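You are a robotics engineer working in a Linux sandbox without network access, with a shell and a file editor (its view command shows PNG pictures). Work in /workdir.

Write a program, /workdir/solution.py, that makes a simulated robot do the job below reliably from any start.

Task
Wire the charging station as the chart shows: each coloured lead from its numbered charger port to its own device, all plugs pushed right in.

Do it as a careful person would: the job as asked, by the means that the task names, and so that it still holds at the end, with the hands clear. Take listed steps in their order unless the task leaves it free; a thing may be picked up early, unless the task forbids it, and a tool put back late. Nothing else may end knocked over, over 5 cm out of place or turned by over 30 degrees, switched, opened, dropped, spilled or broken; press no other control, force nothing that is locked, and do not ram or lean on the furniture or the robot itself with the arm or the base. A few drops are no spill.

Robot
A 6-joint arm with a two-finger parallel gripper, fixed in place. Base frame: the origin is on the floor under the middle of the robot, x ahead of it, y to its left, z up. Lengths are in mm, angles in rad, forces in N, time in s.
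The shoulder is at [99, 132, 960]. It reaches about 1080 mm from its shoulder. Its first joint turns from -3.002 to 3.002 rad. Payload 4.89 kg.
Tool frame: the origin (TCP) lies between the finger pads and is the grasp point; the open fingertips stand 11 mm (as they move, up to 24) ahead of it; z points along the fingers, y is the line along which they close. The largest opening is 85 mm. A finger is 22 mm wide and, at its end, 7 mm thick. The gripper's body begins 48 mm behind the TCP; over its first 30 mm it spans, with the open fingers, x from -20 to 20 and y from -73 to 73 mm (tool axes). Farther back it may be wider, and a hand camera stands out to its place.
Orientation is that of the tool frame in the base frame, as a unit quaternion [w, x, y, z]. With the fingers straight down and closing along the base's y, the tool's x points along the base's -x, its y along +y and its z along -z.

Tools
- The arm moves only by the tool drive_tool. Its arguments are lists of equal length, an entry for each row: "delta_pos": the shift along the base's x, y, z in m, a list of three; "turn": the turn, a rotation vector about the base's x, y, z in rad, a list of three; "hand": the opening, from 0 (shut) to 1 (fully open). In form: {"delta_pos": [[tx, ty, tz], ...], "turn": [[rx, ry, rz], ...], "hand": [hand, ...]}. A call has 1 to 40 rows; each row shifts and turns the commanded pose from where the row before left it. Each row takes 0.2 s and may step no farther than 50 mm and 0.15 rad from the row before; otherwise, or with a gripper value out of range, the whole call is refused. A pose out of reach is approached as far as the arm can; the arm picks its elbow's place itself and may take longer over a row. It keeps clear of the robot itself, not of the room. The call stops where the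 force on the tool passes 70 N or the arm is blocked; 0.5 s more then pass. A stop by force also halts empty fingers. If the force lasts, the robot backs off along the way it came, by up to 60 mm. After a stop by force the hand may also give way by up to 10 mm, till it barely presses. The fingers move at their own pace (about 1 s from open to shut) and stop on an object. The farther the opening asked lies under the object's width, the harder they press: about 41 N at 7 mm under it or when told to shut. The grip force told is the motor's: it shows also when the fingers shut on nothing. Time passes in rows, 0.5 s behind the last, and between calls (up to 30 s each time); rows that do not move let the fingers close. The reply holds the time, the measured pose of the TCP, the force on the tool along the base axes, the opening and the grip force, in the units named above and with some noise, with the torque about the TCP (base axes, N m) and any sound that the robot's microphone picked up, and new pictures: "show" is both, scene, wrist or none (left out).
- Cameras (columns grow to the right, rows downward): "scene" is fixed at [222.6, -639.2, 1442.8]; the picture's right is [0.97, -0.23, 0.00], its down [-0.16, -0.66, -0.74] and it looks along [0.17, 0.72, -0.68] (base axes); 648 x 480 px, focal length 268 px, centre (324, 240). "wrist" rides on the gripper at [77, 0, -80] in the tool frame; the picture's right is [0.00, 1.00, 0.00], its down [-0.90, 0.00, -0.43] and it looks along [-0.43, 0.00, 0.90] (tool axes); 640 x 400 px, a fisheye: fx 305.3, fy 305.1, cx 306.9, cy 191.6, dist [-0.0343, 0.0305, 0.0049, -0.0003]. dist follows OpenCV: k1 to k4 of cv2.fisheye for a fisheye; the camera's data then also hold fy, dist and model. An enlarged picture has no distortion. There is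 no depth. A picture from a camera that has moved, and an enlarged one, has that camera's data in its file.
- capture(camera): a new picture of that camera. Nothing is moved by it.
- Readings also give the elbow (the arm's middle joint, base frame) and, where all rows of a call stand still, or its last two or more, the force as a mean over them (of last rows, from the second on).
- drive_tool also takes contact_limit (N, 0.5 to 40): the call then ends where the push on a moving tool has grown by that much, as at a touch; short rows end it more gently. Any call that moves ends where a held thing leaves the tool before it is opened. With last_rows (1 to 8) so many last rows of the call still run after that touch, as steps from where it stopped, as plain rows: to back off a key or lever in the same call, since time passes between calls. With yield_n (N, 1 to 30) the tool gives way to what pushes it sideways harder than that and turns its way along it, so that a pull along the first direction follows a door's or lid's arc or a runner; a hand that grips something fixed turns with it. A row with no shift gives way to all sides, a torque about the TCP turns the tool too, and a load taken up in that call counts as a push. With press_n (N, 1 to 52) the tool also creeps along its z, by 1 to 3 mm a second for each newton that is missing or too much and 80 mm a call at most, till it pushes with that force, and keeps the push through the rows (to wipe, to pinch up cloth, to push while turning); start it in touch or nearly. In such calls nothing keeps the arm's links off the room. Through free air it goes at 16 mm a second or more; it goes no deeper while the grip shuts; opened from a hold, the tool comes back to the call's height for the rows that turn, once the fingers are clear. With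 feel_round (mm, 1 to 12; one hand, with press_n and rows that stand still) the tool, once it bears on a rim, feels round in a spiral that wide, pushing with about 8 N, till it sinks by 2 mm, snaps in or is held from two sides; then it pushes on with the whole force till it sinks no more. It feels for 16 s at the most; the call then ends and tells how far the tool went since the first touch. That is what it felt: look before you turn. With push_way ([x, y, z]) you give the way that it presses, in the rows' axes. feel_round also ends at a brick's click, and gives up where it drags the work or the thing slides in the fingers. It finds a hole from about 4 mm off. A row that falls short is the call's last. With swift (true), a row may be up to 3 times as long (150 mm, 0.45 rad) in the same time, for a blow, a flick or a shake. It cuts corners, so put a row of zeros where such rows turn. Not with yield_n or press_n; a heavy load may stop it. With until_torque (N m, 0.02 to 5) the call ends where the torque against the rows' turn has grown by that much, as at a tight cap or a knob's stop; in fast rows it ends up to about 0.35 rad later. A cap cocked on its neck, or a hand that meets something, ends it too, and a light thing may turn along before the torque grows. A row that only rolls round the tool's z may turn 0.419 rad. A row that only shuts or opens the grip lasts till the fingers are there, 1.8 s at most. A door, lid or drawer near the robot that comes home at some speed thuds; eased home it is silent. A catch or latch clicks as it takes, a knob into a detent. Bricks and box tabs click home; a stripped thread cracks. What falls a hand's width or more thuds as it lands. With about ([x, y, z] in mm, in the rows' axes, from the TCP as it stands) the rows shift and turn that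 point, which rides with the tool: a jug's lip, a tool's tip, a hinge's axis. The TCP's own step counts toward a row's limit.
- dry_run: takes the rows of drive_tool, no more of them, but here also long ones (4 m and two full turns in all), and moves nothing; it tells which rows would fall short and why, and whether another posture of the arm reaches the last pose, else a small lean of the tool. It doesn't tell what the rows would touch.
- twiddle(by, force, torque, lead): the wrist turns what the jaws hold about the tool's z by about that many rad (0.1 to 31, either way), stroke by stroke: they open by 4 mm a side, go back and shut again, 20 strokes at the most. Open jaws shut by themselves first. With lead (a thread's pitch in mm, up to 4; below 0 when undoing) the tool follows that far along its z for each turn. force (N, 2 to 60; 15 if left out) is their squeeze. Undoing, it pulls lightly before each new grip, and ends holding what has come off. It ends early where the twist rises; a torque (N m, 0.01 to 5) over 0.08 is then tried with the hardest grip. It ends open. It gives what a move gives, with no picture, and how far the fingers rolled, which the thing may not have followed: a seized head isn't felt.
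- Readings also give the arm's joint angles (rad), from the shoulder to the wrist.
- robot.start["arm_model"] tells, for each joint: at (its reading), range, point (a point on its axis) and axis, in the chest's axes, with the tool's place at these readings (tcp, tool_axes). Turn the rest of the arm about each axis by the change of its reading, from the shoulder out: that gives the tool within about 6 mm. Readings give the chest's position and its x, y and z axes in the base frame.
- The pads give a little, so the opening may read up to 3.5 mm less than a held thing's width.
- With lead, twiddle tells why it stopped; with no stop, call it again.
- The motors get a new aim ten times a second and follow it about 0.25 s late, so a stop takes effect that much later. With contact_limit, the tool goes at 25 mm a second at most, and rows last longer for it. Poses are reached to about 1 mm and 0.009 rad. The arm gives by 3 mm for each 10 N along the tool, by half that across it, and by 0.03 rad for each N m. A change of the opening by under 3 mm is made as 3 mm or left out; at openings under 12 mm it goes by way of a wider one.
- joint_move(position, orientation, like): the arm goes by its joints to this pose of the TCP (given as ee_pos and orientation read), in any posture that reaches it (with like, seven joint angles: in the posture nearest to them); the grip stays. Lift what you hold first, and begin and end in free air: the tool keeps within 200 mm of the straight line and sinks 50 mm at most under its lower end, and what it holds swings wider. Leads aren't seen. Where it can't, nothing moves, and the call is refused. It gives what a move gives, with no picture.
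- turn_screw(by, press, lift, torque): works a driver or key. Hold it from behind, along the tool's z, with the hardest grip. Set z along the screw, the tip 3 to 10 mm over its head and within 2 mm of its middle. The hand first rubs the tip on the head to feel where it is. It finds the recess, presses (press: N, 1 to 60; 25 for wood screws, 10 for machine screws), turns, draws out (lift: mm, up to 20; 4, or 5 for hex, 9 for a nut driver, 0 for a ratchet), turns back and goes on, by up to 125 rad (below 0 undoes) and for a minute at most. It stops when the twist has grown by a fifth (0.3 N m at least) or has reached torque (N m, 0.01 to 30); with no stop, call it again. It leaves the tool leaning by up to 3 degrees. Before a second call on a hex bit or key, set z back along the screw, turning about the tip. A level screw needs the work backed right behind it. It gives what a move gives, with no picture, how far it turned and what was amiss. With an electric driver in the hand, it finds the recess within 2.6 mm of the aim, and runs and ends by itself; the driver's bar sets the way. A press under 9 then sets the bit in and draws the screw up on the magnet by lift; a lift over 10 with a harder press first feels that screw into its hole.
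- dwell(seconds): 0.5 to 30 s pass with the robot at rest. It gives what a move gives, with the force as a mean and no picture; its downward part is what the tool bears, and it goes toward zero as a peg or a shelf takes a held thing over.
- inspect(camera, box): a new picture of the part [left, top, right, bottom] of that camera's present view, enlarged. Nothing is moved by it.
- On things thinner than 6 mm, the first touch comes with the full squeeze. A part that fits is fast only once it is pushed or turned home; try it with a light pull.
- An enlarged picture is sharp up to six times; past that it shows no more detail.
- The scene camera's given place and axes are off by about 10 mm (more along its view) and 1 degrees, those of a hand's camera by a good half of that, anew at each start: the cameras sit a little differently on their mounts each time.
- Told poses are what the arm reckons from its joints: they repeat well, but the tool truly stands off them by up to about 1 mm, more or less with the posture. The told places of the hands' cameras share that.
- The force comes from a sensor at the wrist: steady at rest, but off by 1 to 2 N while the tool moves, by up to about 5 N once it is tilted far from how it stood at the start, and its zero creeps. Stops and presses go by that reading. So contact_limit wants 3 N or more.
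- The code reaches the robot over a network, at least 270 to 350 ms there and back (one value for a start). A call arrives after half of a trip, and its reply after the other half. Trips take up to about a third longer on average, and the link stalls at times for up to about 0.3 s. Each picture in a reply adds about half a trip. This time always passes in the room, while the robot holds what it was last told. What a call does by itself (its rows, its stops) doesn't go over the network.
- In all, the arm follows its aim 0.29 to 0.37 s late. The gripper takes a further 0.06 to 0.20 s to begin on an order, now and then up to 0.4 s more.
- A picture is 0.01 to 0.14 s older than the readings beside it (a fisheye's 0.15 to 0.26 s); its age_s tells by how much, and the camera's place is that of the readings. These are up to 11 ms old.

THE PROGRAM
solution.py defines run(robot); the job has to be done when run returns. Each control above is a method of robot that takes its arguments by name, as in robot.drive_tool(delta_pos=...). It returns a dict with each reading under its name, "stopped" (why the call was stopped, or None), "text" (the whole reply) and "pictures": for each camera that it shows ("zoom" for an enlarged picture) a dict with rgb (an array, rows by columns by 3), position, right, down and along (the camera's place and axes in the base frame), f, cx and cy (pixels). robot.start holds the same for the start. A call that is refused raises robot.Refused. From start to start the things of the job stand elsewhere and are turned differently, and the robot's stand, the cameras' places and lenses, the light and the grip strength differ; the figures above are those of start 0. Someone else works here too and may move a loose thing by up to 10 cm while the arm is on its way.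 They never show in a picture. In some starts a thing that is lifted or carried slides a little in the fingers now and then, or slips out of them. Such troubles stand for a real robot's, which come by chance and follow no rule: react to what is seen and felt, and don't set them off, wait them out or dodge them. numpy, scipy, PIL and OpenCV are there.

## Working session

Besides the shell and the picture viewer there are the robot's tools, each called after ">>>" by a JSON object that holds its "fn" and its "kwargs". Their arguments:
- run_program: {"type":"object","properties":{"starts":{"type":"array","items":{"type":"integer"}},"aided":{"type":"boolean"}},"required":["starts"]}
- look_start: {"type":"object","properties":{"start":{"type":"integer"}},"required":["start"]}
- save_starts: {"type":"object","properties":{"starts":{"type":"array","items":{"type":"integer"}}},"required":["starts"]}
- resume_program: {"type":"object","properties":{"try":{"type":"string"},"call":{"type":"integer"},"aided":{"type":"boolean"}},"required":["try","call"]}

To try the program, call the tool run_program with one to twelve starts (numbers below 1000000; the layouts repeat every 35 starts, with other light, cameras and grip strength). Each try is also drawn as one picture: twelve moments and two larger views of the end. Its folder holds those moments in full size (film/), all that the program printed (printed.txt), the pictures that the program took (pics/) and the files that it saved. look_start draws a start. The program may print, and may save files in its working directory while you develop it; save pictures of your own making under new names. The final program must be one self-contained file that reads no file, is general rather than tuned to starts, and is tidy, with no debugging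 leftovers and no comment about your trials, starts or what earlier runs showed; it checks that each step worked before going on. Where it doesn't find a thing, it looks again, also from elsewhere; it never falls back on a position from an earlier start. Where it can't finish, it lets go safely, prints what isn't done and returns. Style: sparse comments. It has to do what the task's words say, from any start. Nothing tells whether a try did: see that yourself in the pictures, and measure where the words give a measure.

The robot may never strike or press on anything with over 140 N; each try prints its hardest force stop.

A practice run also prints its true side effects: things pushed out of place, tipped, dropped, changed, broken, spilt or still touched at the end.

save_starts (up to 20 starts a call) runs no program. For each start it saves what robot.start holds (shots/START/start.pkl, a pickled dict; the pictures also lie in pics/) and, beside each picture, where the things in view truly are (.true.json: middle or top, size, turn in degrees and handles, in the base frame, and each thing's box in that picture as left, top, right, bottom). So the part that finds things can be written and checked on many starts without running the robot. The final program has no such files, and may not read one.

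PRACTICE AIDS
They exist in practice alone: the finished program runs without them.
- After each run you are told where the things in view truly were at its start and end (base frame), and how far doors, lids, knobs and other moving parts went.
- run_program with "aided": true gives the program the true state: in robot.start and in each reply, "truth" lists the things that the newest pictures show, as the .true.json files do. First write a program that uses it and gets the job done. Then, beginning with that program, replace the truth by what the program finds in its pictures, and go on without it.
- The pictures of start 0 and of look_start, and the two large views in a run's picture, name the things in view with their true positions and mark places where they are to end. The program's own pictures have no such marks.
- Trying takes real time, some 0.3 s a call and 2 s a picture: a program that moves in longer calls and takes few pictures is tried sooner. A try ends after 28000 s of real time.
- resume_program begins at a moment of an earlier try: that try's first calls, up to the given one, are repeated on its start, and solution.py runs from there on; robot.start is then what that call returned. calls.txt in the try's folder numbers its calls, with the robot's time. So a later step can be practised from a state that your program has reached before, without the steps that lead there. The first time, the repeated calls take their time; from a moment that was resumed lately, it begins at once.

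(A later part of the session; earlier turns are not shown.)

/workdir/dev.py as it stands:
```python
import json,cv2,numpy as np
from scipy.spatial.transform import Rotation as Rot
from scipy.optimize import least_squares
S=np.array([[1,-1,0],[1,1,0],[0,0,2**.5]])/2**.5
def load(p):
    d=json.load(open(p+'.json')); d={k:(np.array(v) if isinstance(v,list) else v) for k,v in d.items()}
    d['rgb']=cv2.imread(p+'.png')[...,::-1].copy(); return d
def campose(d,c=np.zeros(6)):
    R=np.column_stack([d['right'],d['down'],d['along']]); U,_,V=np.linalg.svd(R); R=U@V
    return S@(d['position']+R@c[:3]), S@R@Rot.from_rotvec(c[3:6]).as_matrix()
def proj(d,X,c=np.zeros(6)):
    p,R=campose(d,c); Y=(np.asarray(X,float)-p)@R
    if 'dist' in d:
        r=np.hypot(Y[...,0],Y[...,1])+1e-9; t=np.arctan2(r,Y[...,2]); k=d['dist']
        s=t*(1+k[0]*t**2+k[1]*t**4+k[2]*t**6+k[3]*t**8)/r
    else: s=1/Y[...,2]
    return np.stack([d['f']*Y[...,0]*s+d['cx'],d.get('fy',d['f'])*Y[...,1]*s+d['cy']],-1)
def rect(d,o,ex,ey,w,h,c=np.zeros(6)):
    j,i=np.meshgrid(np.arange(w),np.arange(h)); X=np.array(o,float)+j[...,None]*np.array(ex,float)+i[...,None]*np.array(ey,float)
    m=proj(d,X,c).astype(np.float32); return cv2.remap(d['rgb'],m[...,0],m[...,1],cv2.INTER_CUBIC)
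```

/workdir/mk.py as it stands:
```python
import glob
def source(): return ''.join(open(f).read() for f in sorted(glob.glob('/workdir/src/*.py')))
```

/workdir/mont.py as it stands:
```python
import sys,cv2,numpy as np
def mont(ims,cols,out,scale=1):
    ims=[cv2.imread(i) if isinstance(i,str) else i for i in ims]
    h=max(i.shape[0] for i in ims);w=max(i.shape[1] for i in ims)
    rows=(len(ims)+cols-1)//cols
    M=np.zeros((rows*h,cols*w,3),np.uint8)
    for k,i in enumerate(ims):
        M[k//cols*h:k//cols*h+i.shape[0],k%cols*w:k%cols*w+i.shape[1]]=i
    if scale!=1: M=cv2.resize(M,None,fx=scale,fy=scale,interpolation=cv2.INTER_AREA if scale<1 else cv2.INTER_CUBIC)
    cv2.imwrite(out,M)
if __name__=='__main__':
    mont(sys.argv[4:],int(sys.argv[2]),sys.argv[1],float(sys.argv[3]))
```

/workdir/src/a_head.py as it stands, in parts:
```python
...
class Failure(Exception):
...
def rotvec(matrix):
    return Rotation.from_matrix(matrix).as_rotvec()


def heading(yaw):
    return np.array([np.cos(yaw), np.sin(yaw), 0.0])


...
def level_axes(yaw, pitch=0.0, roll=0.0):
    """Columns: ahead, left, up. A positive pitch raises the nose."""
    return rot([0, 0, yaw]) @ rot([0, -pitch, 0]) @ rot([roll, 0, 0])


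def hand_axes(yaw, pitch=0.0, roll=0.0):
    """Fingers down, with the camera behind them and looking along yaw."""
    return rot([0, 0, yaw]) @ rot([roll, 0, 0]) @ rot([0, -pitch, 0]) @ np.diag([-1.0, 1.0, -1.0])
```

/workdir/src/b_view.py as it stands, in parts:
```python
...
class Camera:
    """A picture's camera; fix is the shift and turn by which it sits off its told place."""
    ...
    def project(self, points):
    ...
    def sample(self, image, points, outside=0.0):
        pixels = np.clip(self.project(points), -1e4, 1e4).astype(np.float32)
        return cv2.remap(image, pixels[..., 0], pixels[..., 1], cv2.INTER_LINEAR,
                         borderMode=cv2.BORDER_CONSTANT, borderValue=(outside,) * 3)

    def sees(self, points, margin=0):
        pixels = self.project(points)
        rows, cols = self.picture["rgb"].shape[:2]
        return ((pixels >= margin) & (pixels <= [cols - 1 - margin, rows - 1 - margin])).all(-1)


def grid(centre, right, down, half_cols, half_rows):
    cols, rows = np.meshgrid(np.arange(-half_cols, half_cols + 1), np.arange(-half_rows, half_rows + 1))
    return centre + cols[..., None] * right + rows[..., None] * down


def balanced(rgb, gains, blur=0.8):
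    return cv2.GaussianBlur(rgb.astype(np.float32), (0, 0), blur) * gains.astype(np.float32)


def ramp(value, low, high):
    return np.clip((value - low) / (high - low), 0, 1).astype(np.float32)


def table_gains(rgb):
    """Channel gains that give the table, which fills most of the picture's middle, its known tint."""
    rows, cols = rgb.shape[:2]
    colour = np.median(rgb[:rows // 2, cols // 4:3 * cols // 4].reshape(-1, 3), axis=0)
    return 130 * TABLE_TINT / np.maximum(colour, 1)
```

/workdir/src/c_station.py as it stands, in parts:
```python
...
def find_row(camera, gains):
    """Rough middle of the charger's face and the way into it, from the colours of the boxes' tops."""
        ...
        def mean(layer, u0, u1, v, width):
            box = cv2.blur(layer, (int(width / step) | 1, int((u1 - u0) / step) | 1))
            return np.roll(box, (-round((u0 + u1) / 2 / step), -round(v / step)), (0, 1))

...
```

```bash
cd /workdir; cat >> src/c_station.py <<'E'
MARK_STEP = 0.2


def socket_template(kind):
    x, y = np.meshgrid(np.arange(-50, 51) * MARK_STEP, np.arange(-30, 31) * MARK_STEP)
    if kind == "round":
        inside = 3.3 - np.hypot(x, y)
    else:
        half = {"wide": (6.7, 2.9), "narrow": (4.8, 1.9)}[kind]
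        inside = np.minimum(half[0] - np.abs(x), half[1] - np.abs(y))
    hole, rim = ramp(inside, -0.1, 0.1), ramp(inside, -0.8, -0.6)
    return cv2.GaussianBlur(rim - hole if kind == "wide" else 1 - hole, (0, 0), 1.8)


def socket_marks(camera, kind, guess, yaw, reach, count=1):
    """The best matches of a socket's mouth on the upright plane through guess: (score, point)."""
    template = socket_template(kind)
    left = level_axes(yaw)[:, 1]
    cols, rows = (int(r / MARK_STEP) for r in reach)
    points = grid(guess, -left * MARK_STEP, -UP * MARK_STEP, cols + 50, rows + 30)
    grey = camera.picture["rgb"].astype(np.float32).mean(-1)
    face = cv2.GaussianBlur(camera.sample(grey, points), (0, 0), 1.2)
    score = cv2.matchTemplate(face, template, cv2.TM_CCOEFF_NORMED)
    inner = points[30:-30, 50:-50]
    score[~camera.sees(inner - left * 8, 4) | ~camera.sees(inner + left * 8, 4)] = -1
    marks = []
    for _ in range(count):
        row, col = np.unravel_index(score.argmax(), score.shape)
        peak = score[row, col]
        near = (slice(max(row - 4, 0), row + 5), slice(max(col - 4, 0), col + 5))
        weight = np.maximum(score[near] - peak + 0.04, 0)
        marks.append((peak, np.tensordot(weight, inner[near], 2) / weight.sum()))
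        score[max(row - 60, 0):row + 60, max(col - 90, 0):col + 90] = -1
    return marks


class Station:
    def __init__(self, origin, yaw):
        self.origin, self.yaw = origin, yaw
        self.offsets = {name: np.array([0.0, side, PORT_HEIGHT]) for name, (_, side) in SOCKETS.items()}

    @property
    def axes(self):
        return level_axes(self.yaw)

    def at(self, ahead, left, up):
        return self.origin + self.axes @ [ahead, left, up]

    def local(self, points):
        return (points - self.origin) @ self.axes

    def socket(self, name):
        return self.at(*self.offsets[name])

    def adjust(self, sightings, fix):
        """Fits the sockets' places and the camera's seat to all sightings; gives the seat and the misfits."""
        devices = [name for name in SOCKETS if name not in CHARGER]
        start = np.concatenate([fix, self.origin, [self.yaw], *[self.offsets[n][:2] for n in devices]])

        def unpack(x):
            self.origin, self.yaw = x[6:9].copy(), x[9]
            for name, offset in zip(devices, x[10:].reshape(-1, 2)):
                self.offsets[name][:2] = offset

        def misfits(x):
            unpack(x)
            errors = []
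            for name, picture, pixel in sightings:
                camera, point = Camera(picture, x[:6]), self.socket(name)
                depth = (point - camera.place) @ camera.axes[:, 2]
                errors.append((camera.project(point) - pixel) * depth / picture["f"])
            return np.array(errors)

        def residuals(x):
            expected = np.ravel([(0, SOCKETS[name][1]) for name in devices])
            return np.concatenate([misfits(x).ravel() / 0.25, x[:3] / 6, x[3:6] / 0.012,
                                   [(x[8] - TABLE_GUESS) / 8], (x[10:] - expected) / 8])

        scale = np.r_[[1] * 3, [0.005] * 3, [1] * 3, 0.005, [1] * 8]
        x = least_squares(residuals, start, x_scale=scale, loss="soft_l1", f_scale=2.0).x
        return x[:6], np.linalg.norm(misfits(x), axis=1)


E
cat > src/e_arm.py <<'E'
# ---------------------------------------------------------------- the arm

def pose_of(reply):
    w, x, y, z = reply["orientation"]
    return np.array(reply["ee_pos"], float), Rotation.from_quat([x, y, z, w]).as_matrix()


class Arm:
    def __init__(self, robot):
        self.robot = robot
        self.reply = robot.start
        self.place, self.axes = pose_of(self.reply)
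        self.aim = self.place, self.axes
        self.opening = self.reply["grip_width"]
        self.fix = np.zeros(6)
        self.lens = robot.start["pictures"]["wrist"]
        told = Camera(self.lens, self.fix)
        self.mount = (told.place - self.place) @ self.axes, self.axes.T @ told.axes

        model = robot.start["arm_model"]
        points, axes = np.array(model["point"]), np.array(model["axis"])
        self.hub = np.array(robot.start["chest position"]) + points[0]
        self.stretch = sum(np.linalg.norm(np.cross(points[b] - points[a], axes[1])) for a, b in ((1, 3), (3, 4)))
        self.sidestep = (points[5] - points[0]) @ axes[1]
        self.wrist_link = abs((points[6] - points[5]) @ axes[5])
        self.hand_length = (model["tcp"] - points[5]) @ np.array(model["tool_axes"])[2]

    def spare_reach(self, place, axes):
        wrist = place - self.hand_length * axes[:, 2] - self.hub
        swing = np.arctan2(wrist[1], wrist[0]) - np.arcsin(min(self.sidestep / np.hypot(*wrist[:2]), 1))
        side = heading(swing + np.pi / 2)
        link = np.cross(axes[:, 2], side)
        link *= self.wrist_link / np.linalg.norm(link)
        return self.stretch - np.linalg.norm(wrist - self.sidestep * side - link)

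    def take(self, reply):
        self.reply = reply
        self.place, self.axes = pose_of(reply)

    @property
    def force(self):
        return np.array(self.reply.get("mean force", self.reply["ft_force"]), float)

    @property
    def width(self):
        return self.reply["grip_width"]

    def move(self, place=None, axes=None, opening=None, step=45.0, rest=0, loaded=False, **options):
        """A straight move; unless loaded, the aim is then reckoned anew from a pose that is off it."""
        place = self.aim[0] if place is None else np.asarray(place, float)
        axes = self.aim[1] if axes is None else axes
        if opening is not None:
            self.opening = opening
        shift, turn = place - self.aim[0], rotvec(axes @ self.aim[1].T)
        rows = int(min(np.ceil(max(np.linalg.norm(shift) / step, np.linalg.norm(turn) / 0.13, 1)), 40 - rest))
        still = [[0.0, 0.0, 0.0]] * rest
        self.take(self.robot.drive_tool(
            delta_pos=[(shift / rows / 1000).tolist()] * rows + still,
            turn=[(turn / rows).tolist()] * rows + still,
            hand=[float(np.clip(self.opening / 85, 0, 1))] * (rows + rest), **options))
        stopped = self.reply["stopped"]
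        astray = np.linalg.norm(self.place - place) > 1.3 or np.linalg.norm(rotvec(self.axes @ axes.T)) > 0.012
        self.aim = (self.place, self.axes) if stopped or (astray and not loaded) else (place, axes)
        log('move', np.round(S @ self.place, 1), np.round(S @ (self.place - place), 1), np.round(S @ rotvec(self.axes @ axes.T), 3), np.round(S @ self.force, 1), self.width, options, stopped or '', [l for l in self.reply['text'].split('\n')[1:] if 'sound' in l or 'felt' in l or 'click' in l]) #DEV
        return not stopped

    def settle(self, place, axes, **options):
        """Moves there and corrects what is left."""
        for _ in range(3):
            if not self.move(place, axes, rest=1, **options):
                return False
            if np.linalg.norm(self.place - place) < 0.8 and np.linalg.norm(rotvec(self.axes @ axes.T)) < 0.01:
                break
            self.aim = self.place, self.axes
        return np.linalg.norm(self.place - place) < 2.5

    def camera_pose(self, place, axes):
        seat = axes @ self.mount[1]
        return place + axes @ self.mount[0] + seat @ self.fix[:3], seat @ rot(self.fix[3:])

    def viewing_place(self, target, axes, distance, dip=0.0):
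        """The tool's place at which target lies dip below the middle of the picture."""
        offset, view = self.camera_pose(np.zeros(3), axes)
        return target - distance * view @ [0, np.sin(dip), np.cos(dip)] - offset

    def look(self):
        picture = self.robot.capture(camera="wrist")["pictures"]["wrist"]
        keep(picture) #DEV
        return Camera(picture, self.fix)

    def zoom(self, points, margin=6):
        """An enlarged picture that takes in these points."""
        seat = self.axes @ self.mount[1]
        lens = dict(self.lens, position=self.place + self.axes @ self.mount[0],
                    right=seat[:, 0], down=seat[:, 1], along=seat[:, 2])
        pixels = Camera(lens, self.fix).project(points).reshape(-1, 2)
        size = np.array(self.lens["rgb"].shape[1::-1])
        half = np.minimum(np.maximum(np.ptp(pixels, axis=0) / 2 + margin, 40), size / 2)
        middle = np.clip((pixels.min(0) + pixels.max(0)) / 2, half, size - half)
        box = [int(round(value)) for value in (*(middle - half), *(middle + half))]
        picture = self.robot.inspect(camera="wrist", box=box)["pictures"]["zoom"]
        keep(picture) #DEV
        return Camera(picture, self.fix)


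def corners(centre, axes, half):
    signs = np.array([[x, y, z] for x in (-1, 1) for y in (-1, 1) for z in (-1, 1)])
    return centre + (signs * half) @ axes.T


E
cat > src/f_survey.py <<'E'
# ---------------------------------------------------------------- the job

class Survey:
    """Finds the station and, from its sockets, how the hand camera sits."""

    def __init__(self, arm):
        self.arm = arm
        self.station = None
        self.gains = None
        self.sightings = []

    def run(self):
        arm = self.arm
        high = TABLE_GUESS + 410
        for bearing, radius in ((-0.33, 690), (-0.55, 620), (0.0, 620), (-1.0, 650), (0.6, 650), (-0.3, 520)):
            arm.move([*arm.place[:2], max(arm.place[2], high - 60)], opening=85)
            arm.move(heading(bearing) * radius + UP * high, hand_axes(bearing), rest=1)
            camera = arm.look()
            self.gains = table_gains(camera.picture["rgb"])
            score, origin, yaw = find_row(camera, self.gains)
            log('row', score, S @ origin, np.degrees(yaw)) #DEV
            if score < 2.6:
                continue
            self.station = Station(origin, yaw)
            self.sightings, arm.fix = [], np.zeros(6)
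            if self.find_charger() and self.measure():
                return
        raise Failure("the charging station was not found")

    def view(self, target, turn, pitch, distance, dip=0.0):
        arm = self.arm
        while True:
            axes = hand_axes(self.station.yaw + turn, pitch)
            place = arm.viewing_place(target, axes, distance, dip)
            if arm.spare_reach(place, axes) > 15 or pitch > 0.7:
                return arm.move(place, axes, rest=1)
            pitch += 0.05

    def find_charger(self):
        arm, station = self.arm, self.station
        for turn, pitch, distance in ((0, 0.3, 330), (0.2, 0.45, 300), (-0.2, 0.2, 300)):
            middle = station.at(0, 0, PORT_HEIGHT)
            self.view(middle, turn, pitch, distance)
            camera = arm.zoom(corners(middle, station.axes, [0, 100, 45]))
            for depth in (0, 20, -20):
                guess = station.at(depth, 0, PORT_HEIGHT)
                marks = socket_marks(camera, "wide", guess, station.yaw, (95, 40), 4)
                rays = np.array([point - camera.place for _, point in marks])
                points = camera.place + rays * (guess[2] - camera.place[2]) / rays[:, 2:]
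                order = np.argsort(-station.local(points)[:, 1])
                gaps = np.diff(points[order], axis=0)
                log('charger', [round(float(s), 2) for s, _ in marks], gaps.round(1).tolist()) #DEV
                if (min(score for score, _ in marks) > 0.45 and np.abs(gaps - gaps.mean(0)).max() < 2.5
                        and abs(np.linalg.norm(gaps.mean(0)) - 40) < 5):
                    station.origin = points.mean(0) - UP * PORT_HEIGHT
                    station.yaw = np.arctan2(*gaps.mean(0)[1::-1]) + np.pi / 2
                    for name, index in zip(CHARGER, order):
                        self.sightings.append((name, camera.picture, camera.project(marks[index][1])))
                    return True
        return False

    def sight(self, names, reach):
        arm, station = self.arm, self.station
        spots = [corners(station.socket(name), station.axes, [0, reach[0] + 10, reach[1] + 6]) for name in names]
        camera = arm.zoom(np.concatenate(spots))
        found = 0
        for name in names:
            score, point = socket_marks(camera, SOCKETS[name][0], station.socket(name), station.yaw, reach)[0]
            log('sight', name, round(float(score), 2), station.local(point).round(1)) #DEV
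            if score > (0.55 if name in CHARGER else 0.7):
                self.sightings.append((name, camera.picture, camera.project(point)))
                found += 1
        arm.fix, misfits = station.adjust(self.sightings, arm.fix)
        log('adjust', arm.fix.round(4), (S @ station.origin).round(1), np.degrees(station.yaw).round(2), misfits.max().round(2)) #DEV
        return found

    def measure(self):
        station = self.station
        views = ((0.6, 0.3, 230, 0.0), (0, 0.65, 240, 0.0), (-0.6, 0.3, 230, 0.0), (0, 0.0, 210, 0.13))
        found = 0
        for turn, pitch, distance, dip in views:
            self.view(station.at(0, 0, PORT_HEIGHT), turn, pitch, distance, dip)
            found += self.sight(CHARGER, (12, 10))
        if found < 10:
            return False
        for name in ("toothbrush", "wax warmer", "face brush", "mirror"):
            for turn, pitch in ((0, 0.25), (0.3, 0.4), (-0.3, 0.4)):
                self.view(station.socket(name), turn, pitch, 210, 0.1)
                if self.sight([name], (22, 12)):
                    break
            else:
                return False
        self.arm.fix, misfits = station.adjust(self.sightings, self.arm.fix)
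        log('offsets', {n: o.round(1).tolist() for n, o in station.offsets.items()}, misfits.round(2)) #DEV
        return np.percentile(misfits, 80) < 1.0


E
cat > src/a_zdev.py <<'E'
import pickle #DEV
S = np.array([[1, -1, 0], [1, 1, 0], [0, 0, 2 ** .5]]) / 2 ** .5 #DEV
LOG = [] #DEV
KEPT = [] #DEV
def log(*a): #DEV
    LOG.append(' '.join(str(x) for x in a)) #DEV
def keep(p): #DEV
    KEPT.append({k: v for k, v in p.items() if k != 'rgb'}); log('PIC', len(KEPT) - 1) #DEV
NOTES = [] #DEV
def note(**k): #DEV
    NOTES.append(dict(k, pic=len(KEPT) - 1)) #DEV
def dump(): #DEV
    open('log.txt', 'w').write('\n'.join(LOG) + '\n'); pickle.dump(dict(kept=KEPT, notes=NOTES), open('notes.pkl', 'wb')) #DEV
np.set_printoptions(suppress=True, linewidth=200) #DEV
E
cat > exp1.py <<'E'
def run(robot):
    try:
        arm=Arm(robot); sv=Survey(arm); sv.run(); st=sv.station
        note(kind='survey',fix=arm.fix,origin=st.origin,yaw=st.yaw,gains=sv.gains,offsets=st.offsets,mount=arm.mount)
        print((S@st.origin).round(1),np.degrees(st.yaw).round(2),arm.fix.round(4))
        arm.move(st.at(-200,0,330),hand_axes(st.yaw,-0.05),rest=1)
        arm.look(); r=robot.capture(camera='wrist'); T={t['name']:t for t in r['truth']}
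        note(kind='over',truth=T)
        for side in(-1,1):
            arm.zoom(corners(st.at(-150,side*200,0),st.axes,[160,230,0])); note(kind='overzoom',truth=T)
        for name in ('yellow narrow plug','green round plug','blue wide plug','red round plug'):
            t=T[name]; c=np.array(t['centre']); yaw=np.radians(t['yaw']+90)
            ax=hand_axes(yaw); p=arm.viewing_place(c,ax,175,-0.3)
            if arm.spare_reach(p,ax)<10: continue
            arm.move(p,ax,rest=1,opening=t['size'][0]+12)
            arm.zoom(corners(c,level_axes(yaw),[45,40,0])); note(kind='top',name=name,truth=t)
            arm.move(c+UP*65,ax,rest=1)
            arm.zoom(corners(c,level_axes(yaw),[35,28,6])); note(kind='pre',name=name,truth=t)
            arm.move(c+UP*100)
    finally: dump()
E
cat > build.py <<'E'
import sys,mk
s=mk.source()
if len(sys.argv)>1 and sys.argv[1]=='final':
    s=''.join(l for l in s.splitlines(True) if '#DEV' not in l)
elif len(sys.argv)>1: s+='\n'+open(sys.argv[1]).read()
open('solution.py','w').write(s); compile(s,'solution.py','exec')
E
python3 build.py exp1.py
```

```text
(no output)
```

>>> {"fn": "run_program", "kwargs": {"starts": [0,9,16,23], "aided": true}}

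```text
start 0: the program ran to its end; ended at 62 s after 46 calls; force stops 0; side effects: none; picture: runs/008_start0/film.png
truly, at the start (base frame, mm): red lead middle [753.0, 42.0, 743.0]; red wide plug middle [793.0, -101.0, 745.0], turned -141.0 degrees; red round plug middle [886.0, -26.0, 746.0], turned -141.0 degrees; blue lead middle [672.0, -104.0, 743.0]; blue wide plug middle [706.0, -249.0, 745.0], turned -143.0 degrees; blue narrow plug middle [801.0, -176.0, 745.0], turned -143.0 degrees; yellow lead middle [464.0, -283.0, 743.0]; yellow wide plug middle [599.0, -345.0, 745.0], turned -138.0 degrees; yellow narrow plug middle [509.0, -424.0, 745.0], turned -138.0 degrees; green lead middle [660.0, -195.0, 743.0]; green wide plug middle [797.0, -253.0, 745.0], turned -137.0 degrees; green round plug middle [709.0, -335.0, 746.0], turned -137.0 degrees
truly, at the end (base frame, mm): red lead middle [753.0, 42.0, 743.0]; red wide plug middle [793.0, -101.0, 745.0], turned -141.0 degrees; red round plug middle [886.0, -26.0, 746.0], turned -141.0 degrees; blue lead middle [672.0, -104.0, 743.0]; blue wide plug middle [706.0, -249.0, 745.0], turned -143.0 degrees; blue narrow plug middle [801.0, -176.0, 745.0], turned -143.0 degrees; yellow lead middle [464.0, -283.0, 743.0]; yellow wide plug middle [599.0, -345.0, 745.0], turned -138.0 degrees; yellow narrow plug middle [509.0, -424.0, 745.0], turned -138.0 degrees; green lead middle [660.0, -195.0, 743.0]; green wide plug middle [797.0, -253.0, 745.0], turned -137.0 degrees; green round plug middle [709.0, -335.0, 746.0], turned -137.0 degrees; face brush middle [1022.0, -210.0, 819.0], turned -135.0 degrees; wiring chart middle [1005.0, -452.0, 905.0], turned -135.0 degrees
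[790.2 398.2 738.5] -45.04 [ 1.7403 -1.83   -7.4475  0.0075  0.0031  0.0143]

start 9: the program ran to its end; ended at 62 s after 46 calls; force stops 0; side effects: none; picture: runs/008_start9/film.png
truly, at the start (base frame, mm): red lead middle [740.0, -114.0, 743.0]; red wide plug middle [852.0, -212.0, 745.0], turned -107.0 degrees; red round plug middle [888.0, -97.0, 746.0], turned -107.0 degrees; blue lead middle [642.0, -215.0, 743.0]; blue wide plug middle [713.0, -346.0, 745.0], turned -132.0 degrees; blue narrow plug middle [784.0, -250.0, 745.0], turned -127.0 degrees; yellow lead middle [514.0, -302.0, 743.0]; yellow wide plug middle [612.0, -399.0, 745.0], turned -164.0 degrees; yellow narrow plug middle [505.0, -461.0, 745.0], turned -164.0 degrees; green lead middle [647.0, -274.0, 743.0]; green wide plug middle [783.0, -343.0, 745.0], turned -139.0 degrees; green round plug middle [686.0, -411.0, 746.0], turned -140.0 degrees
truly, at the end (base frame, mm): red lead middle [740.0, -114.0, 743.0]; red wide plug middle [852.0, -212.0, 745.0], turned -107.0 degrees; red round plug middle [888.0, -97.0, 746.0], turned -107.0 degrees; blue lead middle [642.0, -215.0, 743.0]; blue wide plug middle [713.0, -346.0, 745.0], turned -132.0 degrees; blue narrow plug middle [784.0, -250.0, 745.0], turned -127.0 degrees; yellow lead middle [514.0, -302.0, 743.0]; yellow wide plug middle [612.0, -399.0, 745.0], turned -164.0 degrees; yellow narrow plug middle [505.0, -461.0, 745.0], turned -164.0 degrees; green lead middle [647.0, -274.0, 743.0]; green wide plug middle [783.0, -343.0, 745.0], turned -139.0 degrees; green round plug middle [686.0, -411.0, 746.0], turned -140.0 degrees; face brush middle [1022.0, -280.0, 819.0], turned -135.0 degrees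; wiring chart middle [1011.0, -516.0, 905.0], turned -135.0 degrees
[838.5 349.5 739. ] -45.28 [-2.6199  1.659  -8.5781 -0.0132  0.0123 -0.0019]

start 16: the program ran to its end; ended at 58 s after 41 calls; force stops 0; side effects: none; picture: runs/008_start16/film.png
truly, at the start (base frame, mm): red lead middle [796.0, -12.0, 744.0]; red wide plug middle [872.0, -144.0, 745.0], turned -125.0 degrees; red round plug middle [942.0, -37.0, 746.0], turned -125.0 degrees; blue lead middle [791.0, -18.0, 743.0]; blue wide plug middle [804.0, -165.0, 745.0], turned -146.0 degrees; blue narrow plug middle [927.0, -95.0, 745.0], turned -141.0 degrees; yellow lead middle [588.0, -104.0, 742.0]; yellow wide plug middle [721.0, -170.0, 745.0], turned -141.0 degrees; yellow narrow plug middle [628.0, -246.0, 745.0], turned -140.0 degrees; green lead middle [676.0, -119.0, 743.0]; green wide plug middle [803.0, -202.0, 745.0], turned -148.0 degrees; green round plug middle [699.0, -261.0, 746.0], turned -148.0 degrees; electric toothbrush middle [715.0, -517.0, 890.0], turned -135.0 degrees
truly, at the end (base frame, mm): red lead middle [796.0, -12.0, 744.0]; red wide plug middle [872.0, -144.0, 745.0], turned -125.0 degrees; red round plug middle [942.0, -37.0, 746.0], turned -125.0 degrees; blue lead middle [791.0, -18.0, 743.0]; blue wide plug middle [804.0, -165.0, 745.0], turned -146.0 degrees; blue narrow plug middle [927.0, -95.0, 745.0], turned -141.0 degrees; yellow lead middle [588.0, -104.0, 742.0]; yellow wide plug middle [721.0, -170.0, 745.0], turned -141.0 degrees; yellow narrow plug middle [628.0, -246.0, 745.0], turned -140.0 degrees; green lead middle [676.0, -119.0, 743.0]; green wide plug middle [803.0, -202.0, 745.0], turned -148.0 degrees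; green round plug middle [699.0, -261.0, 746.0], turned -148.0 degrees; face brush middle [1058.0, -174.0, 819.0], turned -135.0 degrees; wiring chart middle [1001.0, -454.0, 905.0], turned -133.0 degrees; electric toothbrush middle [715.0, -517.0, 890.0], turned -135.0 degrees
[788.4 450.6 739. ] -45.08 [  1.4006   2.1768 -11.7919   0.0021  -0.0135   0.0014]

start 23: the program ran to its end; ended at 66 s after 46 calls; force stops 0; side effects: none; picture: runs/008_start23/film.png
truly, at the start (base frame, mm): red lead middle [677.0, 11.0, 743.0]; red wide plug middle [640.0, -133.0, 746.0], turned -171.0 degrees; red round plug middle [759.0, -114.0, 746.0], turned -171.0 degrees; blue lead middle [577.0, -129.0, 743.0]; blue wide plug middle [647.0, -260.0, 745.0], turned -128.0 degrees; blue narrow plug middle [720.0, -165.0, 745.0], turned -128.0 degrees; yellow lead middle [323.0, -210.0, 743.0]; yellow wide plug middle [421.0, -320.0, 745.0], turned -164.0 degrees; yellow narrow plug middle [311.0, -357.0, 745.0], turned -163.0 degrees; green lead middle [456.0, -199.0, 743.0]; green wide plug middle [591.0, -297.0, 745.0], turned -146.0 degrees; green round plug middle [474.0, -323.0, 746.0], turned -140.0 degrees
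truly, at the end (base frame, mm): red lead middle [677.0, 11.0, 743.0]; red wide plug middle [640.0, -133.0, 746.0], turned -171.0 degrees; red round plug middle [759.0, -114.0, 746.0], turned -171.0 degrees; blue lead middle [577.0, -129.0, 743.0]; blue wide plug middle [647.0, -260.0, 745.0], turned -128.0 degrees; blue narrow plug middle [720.0, -165.0, 745.0], turned -128.0 degrees; yellow lead middle [323.0, -210.0, 743.0]; yellow wide plug middle [421.0, -320.0, 745.0], turned -164.0 degrees; yellow narrow plug middle [311.0, -357.0, 745.0], turned -163.0 degrees; green lead middle [456.0, -199.0, 743.0]; green wide plug middle [591.0, -297.0, 745.0], turned -146.0 degrees; green round plug middle [474.0, -323.0, 746.0], turned -140.0 degrees; face brush middle [846.0, -245.0, 819.0], turned -135.0 degrees; wiring chart middle [836.0, -468.0, 905.0], turned -137.0 degrees
[688.6 249.2 739.8] -45.25 [ 3.1586  0.3745 -1.6526 -0.0034 -0.001   0.0116]
```

```bash
cd /workdir; ls runs/008_start0; grep -v -E "^(move|PIC)" runs/008_start0/log.txt | cut -c1-420; for s in 9 16 23; do grep -E "^(offsets|charger)" runs/008_start$s/log.txt; done;  python3 mont.py v/a.png 5 0.6 $(ls runs/008_start9/pics/*zoom.png)
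```

```text
calls.txt
film
film.png
log.txt
notes.pkl
pics
printed.txt
solution.py
row 3.7976072 [777.01302925 396.69026897 740.        ] -40.01638154762132
charger [0.74, 0.66, 0.62, 0.59] [[-27.0, -28.0, 0.0], [-27.1, -28.0, 0.0], [-27.3, -28.3, 0.0]]
sight port 1 0.88 [ 0.  60.5 27.8]
sight port 2 0.89 [ 0.  21.9 27.5]
sight port 3 0.9 [  0.  -17.   27.3]
sight port 4 0.92 [ -0.  -56.   27.1]
adjust [-1.0894 -4.3294 -7.0363  0.0013  0.0045 -0.0008] [791.7 396.1 736.8] -44.02 0.25
sight port 1 0.94 [ 0.  60.  27.4]
sight port 2 0.97 [-0.  19.8 27.7]
sight port 3 0.95 [  0.  -20.4  28. ]
sight port 4 0.97 [  0.  -60.8  28.4]
adjust [-0.602  -5.8517 -5.6414  0.0006  0.0031  0.0109] [791.2 396.  735.4] -44.83 0.29
sight port 1 0.97 [ 0.  60.1 24. ]
sight port 2 0.97 [ 0.  19.1 24.2]
sight port 3 0.96 [  0.  -21.9  24.3]
sight port 4 0.96 [  0.  -62.8  24.5]
adjust [ 1.7574 -1.3496 -7.9547  0.0082  0.0031  0.0133] [790.2 398.2 738.9] -44.95 0.43
sight port 1 0.95 [-0.  60.  28.6]
sight port 2 0.95 [-0.  20.  28.5]
sight port 3 0.95 [  0.  -20.   28.4]
sight port 4 0.95 [ -0.  -59.9  28.4]
adjust [ 1.7405 -1.8298 -7.4475  0.0076  0.0031  0.0143] [790.2 398.2 738.5] -45.04 0.46
sight toothbrush 0.98 [   0.  -309.9   28.3]
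adjust [ 1.7401 -1.83   -7.4476  0.0076  0.0031  0.0142] [790.2 398.2 738.5] -45.04 0.46
sight wax warmer 0.91 [   0.  -174.9   28.1]
adjust [ 1.7401 -1.83   -7.4476  0.0076  0.0031  0.0142] [790.2 398.2 738.5] -45.04 0.46
sight face brush 0.99 [ -0.  175.3  28.1]
adjust [ 1.74   -1.83   -7.4476  0.0076  0.0031  0.0142] [790.2 398.2 738.5] -45.04 0.46
sight mirror 0.99 [  0.  310.   28.2]
adjust [ 1.7403 -1.83   -7.4475  0.0075  0.0031  0.0143] [790.2 398.2 738.5] -45.04 0.46
offsets {'port 1': [0.0, 60.0, 28.0], 'port 2': [0.0, 20.0, 28.0], 'port 3': [0.0, -20.0, 28.0], 'port 4': [0.0, -60.0, 28.0], 'face brush': [0.1, 175.3, 28.0], 'mirror': [0.3, 310.0, 28.0], 'wax warmer': [0.1, -174.9, 28.0], 'toothbrush': [0.3, -309.9, 28.0]} [0.46 0.21 0.19 0.42 0.12 0.1  0.12 0.13 0.08 0.08 0.11 0.2  0.09 0.09 0.13 0.12 0.16 0.09 0.05 0.03 0.   0.   0.   0.  ]
charger [0.68, 0.63, 0.61, 0.59] [[-27.0, -26.7, 0.0], [-26.2, -25.6, 0.0], [-27.7, -27.4, 0.0]]
offsets {'port 1': [0.0, 60.0, 28.0], 'port 2': [0.0, 20.0, 28.0], 'port 3': [0.0, -20.0, 28.0], 'port 4': [0.0, -60.0, 28.0], 'face brush': [-0.4, 175.1, 28.0], 'mirror': [-1.4, 310.0, 28.0], 'wax warmer': [0.2, -174.6, 28.0], 'toothbrush': [1.5, -309.5, 28.0]} [0.57 0.51 1.1  0.29 0.04 0.04 0.08 0.2  0.29 0.12 0.02 0.03 0.04 0.08 0.09 0.07 0.05 0.04 0.05 0.07 0.   0.   0.   0.  ]
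charger [0.73, 0.73, 0.71, 0.7] [[-27.2, -27.2, 0.0], [-27.0, -27.1, 0.0], [-27.0, -27.0, 0.0]]
offsets {'port 1': [0.0, 60.0, 28.0], 'port 2': [0.0, 20.0, 28.0], 'port 3': [0.0, -20.0, 28.0], 'port 4': [0.0, -60.0, 28.0], 'face brush': [-0.2, 175.1, 28.0], 'mirror': [-0.3, 310.1, 28.0], 'wax warmer': [0.4, -174.7, 28.0], 'toothbrush': [0.3, -309.9, 28.0]} [0.04 0.02 0.05 0.07 0.16 0.09 0.08 0.04 0.34 0.32 0.28 0.2  0.06 0.09 0.16 0.24 0.12 0.08 0.1  0.11 0.   0.   0.   0.  ]
charger [0.98, 0.98, 0.97, 0.96] [[-27.6, -28.3, 0.0], [-27.7, -28.3, 0.0], [-27.7, -28.4, 0.0]]
offsets {'port 1': [0.0, 60.0, 28.0], 'port 2': [0.0, 20.0, 28.0], 'port 3': [0.0, -20.0, 28.0], 'port 4': [0.0, -60.0, 28.0], 'face brush': [-0.4, 175.0, 28.0], 'mirror': [-1.0, 309.9, 28.0], 'wax warmer': [0.5, -175.2, 28.0], 'toothbrush': [0.9, -310.1, 28.0]} [0.07 0.04 0.03 0.03 0.14 0.08 0.04 0.05 0.24 0.32 0.36 0.37 0.09 0.04 0.06 0.19 0.23 0.16 0.13 0.18 0.   0.   0.   0.  ]
```

View /workdir/v/a.png

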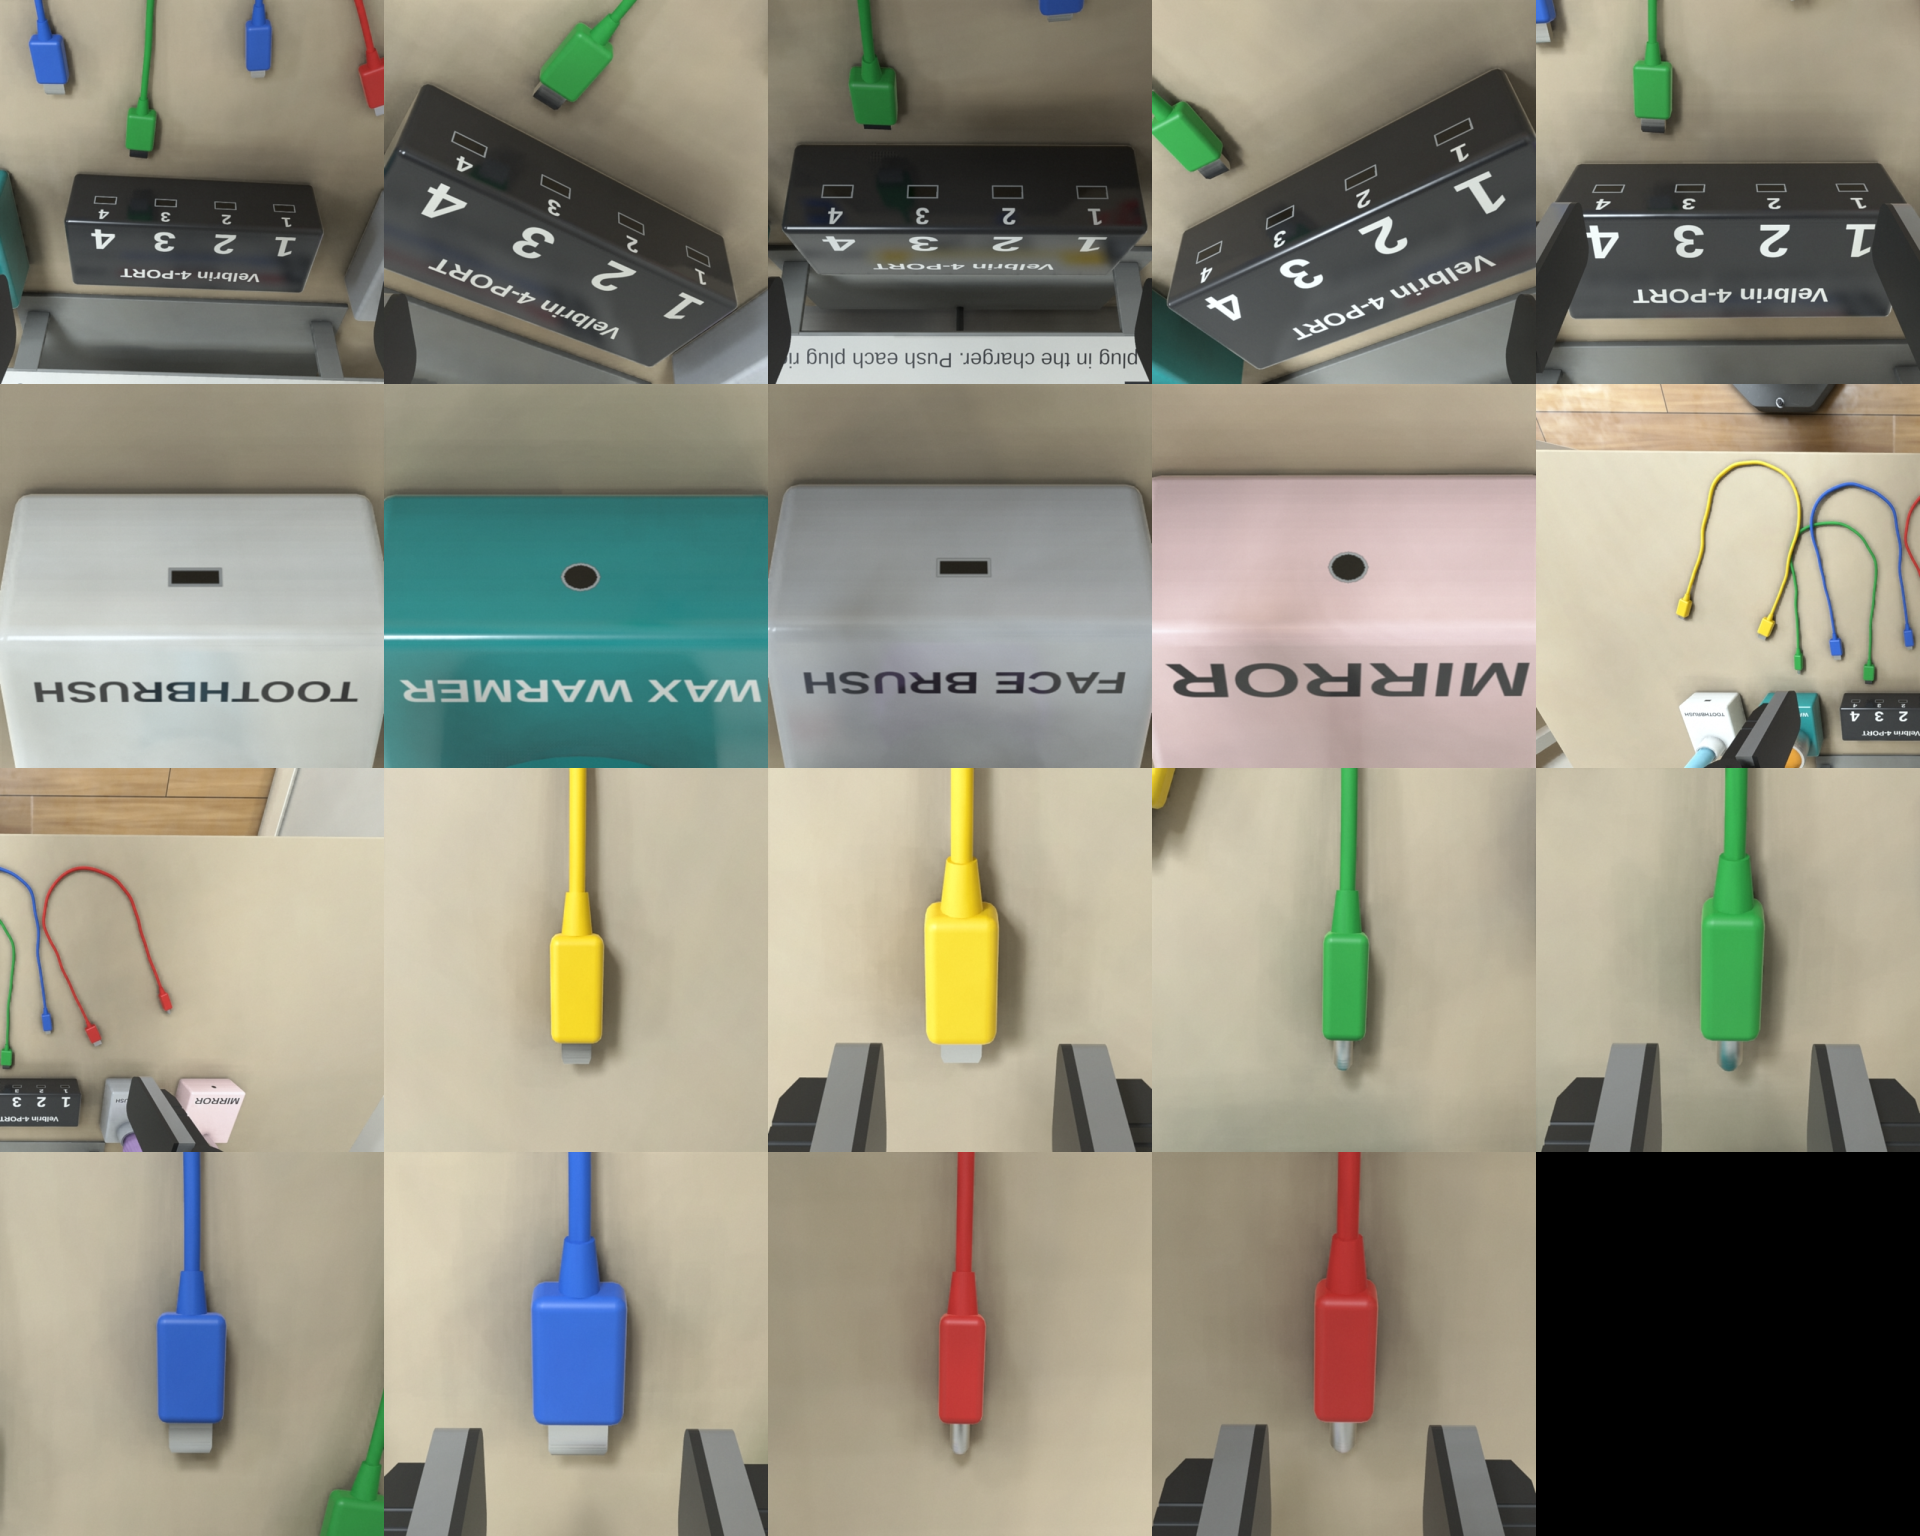

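```bash
cd /workdir; cat >> dev.py <<'E'
import glob,pickle,os
def runpics(d):
    """kept pictures of a run, in order, with the notes"""
    N=pickle.load(open(d+'/notes.pkl','rb'))
    files=sorted(f[:-5] for f in glob.glob(d+'/pics/*.json') if not os.path.basename(f).startswith('000') and 'scene' not in f)
    out=[];i=0
    for k in N['kept']:
        while i<len(files):
            j=json.load(open(files[i]+'.json')); i+=1
            if np.allclose(j['position'],k['position'],atol=.06) and abs(j['f']-k['f'])<.1 and abs(j['cx']-k['cx'])<.1: out.append(files[i-1]); break
        else: out.append(None)
    class L:
        files=out
        def __getitem__(s,i): return dict(N['kept'][i],rgb=cv2.imread(out[i]+'.png')[...,::-1].copy())
        def __len__(s): return len(out)
    return L(),N['notes']
E
cat > t4.py <<'E'
import mk
exec(mk.source())
from dev import runpics
from mont import mont
ims=[]
for s in (0,9,16,23):
    P,N=runpics(f'runs/008_start{s}'); sv=N[0]
    for n in N:
        if n['kind'] in('top',):
            c=Camera(P[n['pic']],sv['fix']); t=n['truth']; ce=np.array(t['centre']); ax=level_axes(np.radians(t['yaw']+90))
            img=balanced(c.picture['rgb'],sv['gains'])
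            ce[2]=sv['origin'][2]+t['size'][1]-1.5
            o=c.sample(img,grid(ce,ax[:,0]*.1,-ax[:,1]*.1,320,130))
            print(s,n['name'],np.median(o[100:160,300:400].reshape(-1,3),0).round(),np.median(o[:30,:100].reshape(-1,3),0).round())
            o=np.clip(o,0,255).astype(np.uint8)[...,::-1].copy()
            for x in range(20,641,50): cv2.line(o,(x,0),(x,12 if x!=320 else 30),(0,0,0),1)
            for y in range(30,261,50): cv2.line(o,(0,y),(12,y),(0,0,0),1)
            if s in(9,23): ims.append(o)
mont(ims,2,'v/a.png')
E
python3 t4.py
```

```text
0 yellow narrow plug [218. 176.  25.] [175. 156. 124.]
0 green round plug [ 50. 139.  58.] [164. 145. 114.]
0 blue wide plug [ 53.  93. 168.] [174. 155. 121.]
0 red round plug [203.  59.  50.] [181. 158. 124.]
9 yellow narrow plug [212. 173.  31.] [165. 146. 115.]
9 green round plug [ 50. 134.  57.] [162. 143. 112.]
9 blue wide plug [ 45.  77. 134.] [146. 129. 100.]
9 red round plug [164.  48.  41.] [135. 118.  90.]
16 yellow narrow plug [197. 158.  24.] [148. 130. 101.]
16 green round plug [ 47. 127.  53.] [148. 131. 101.]
16 blue wide plug [ 44.  71. 128.] [131. 113.  86.]
23 yellow narrow plug [236. 189.  28.] [178. 157. 123.]
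23 green round plug [ 54. 151.  62.] [178. 160. 126.]
23 blue wide plug [ 53.  93. 175.] [187. 167. 131.]
23 red round plug [173.  46.  37.] [146. 125.  95.]
```

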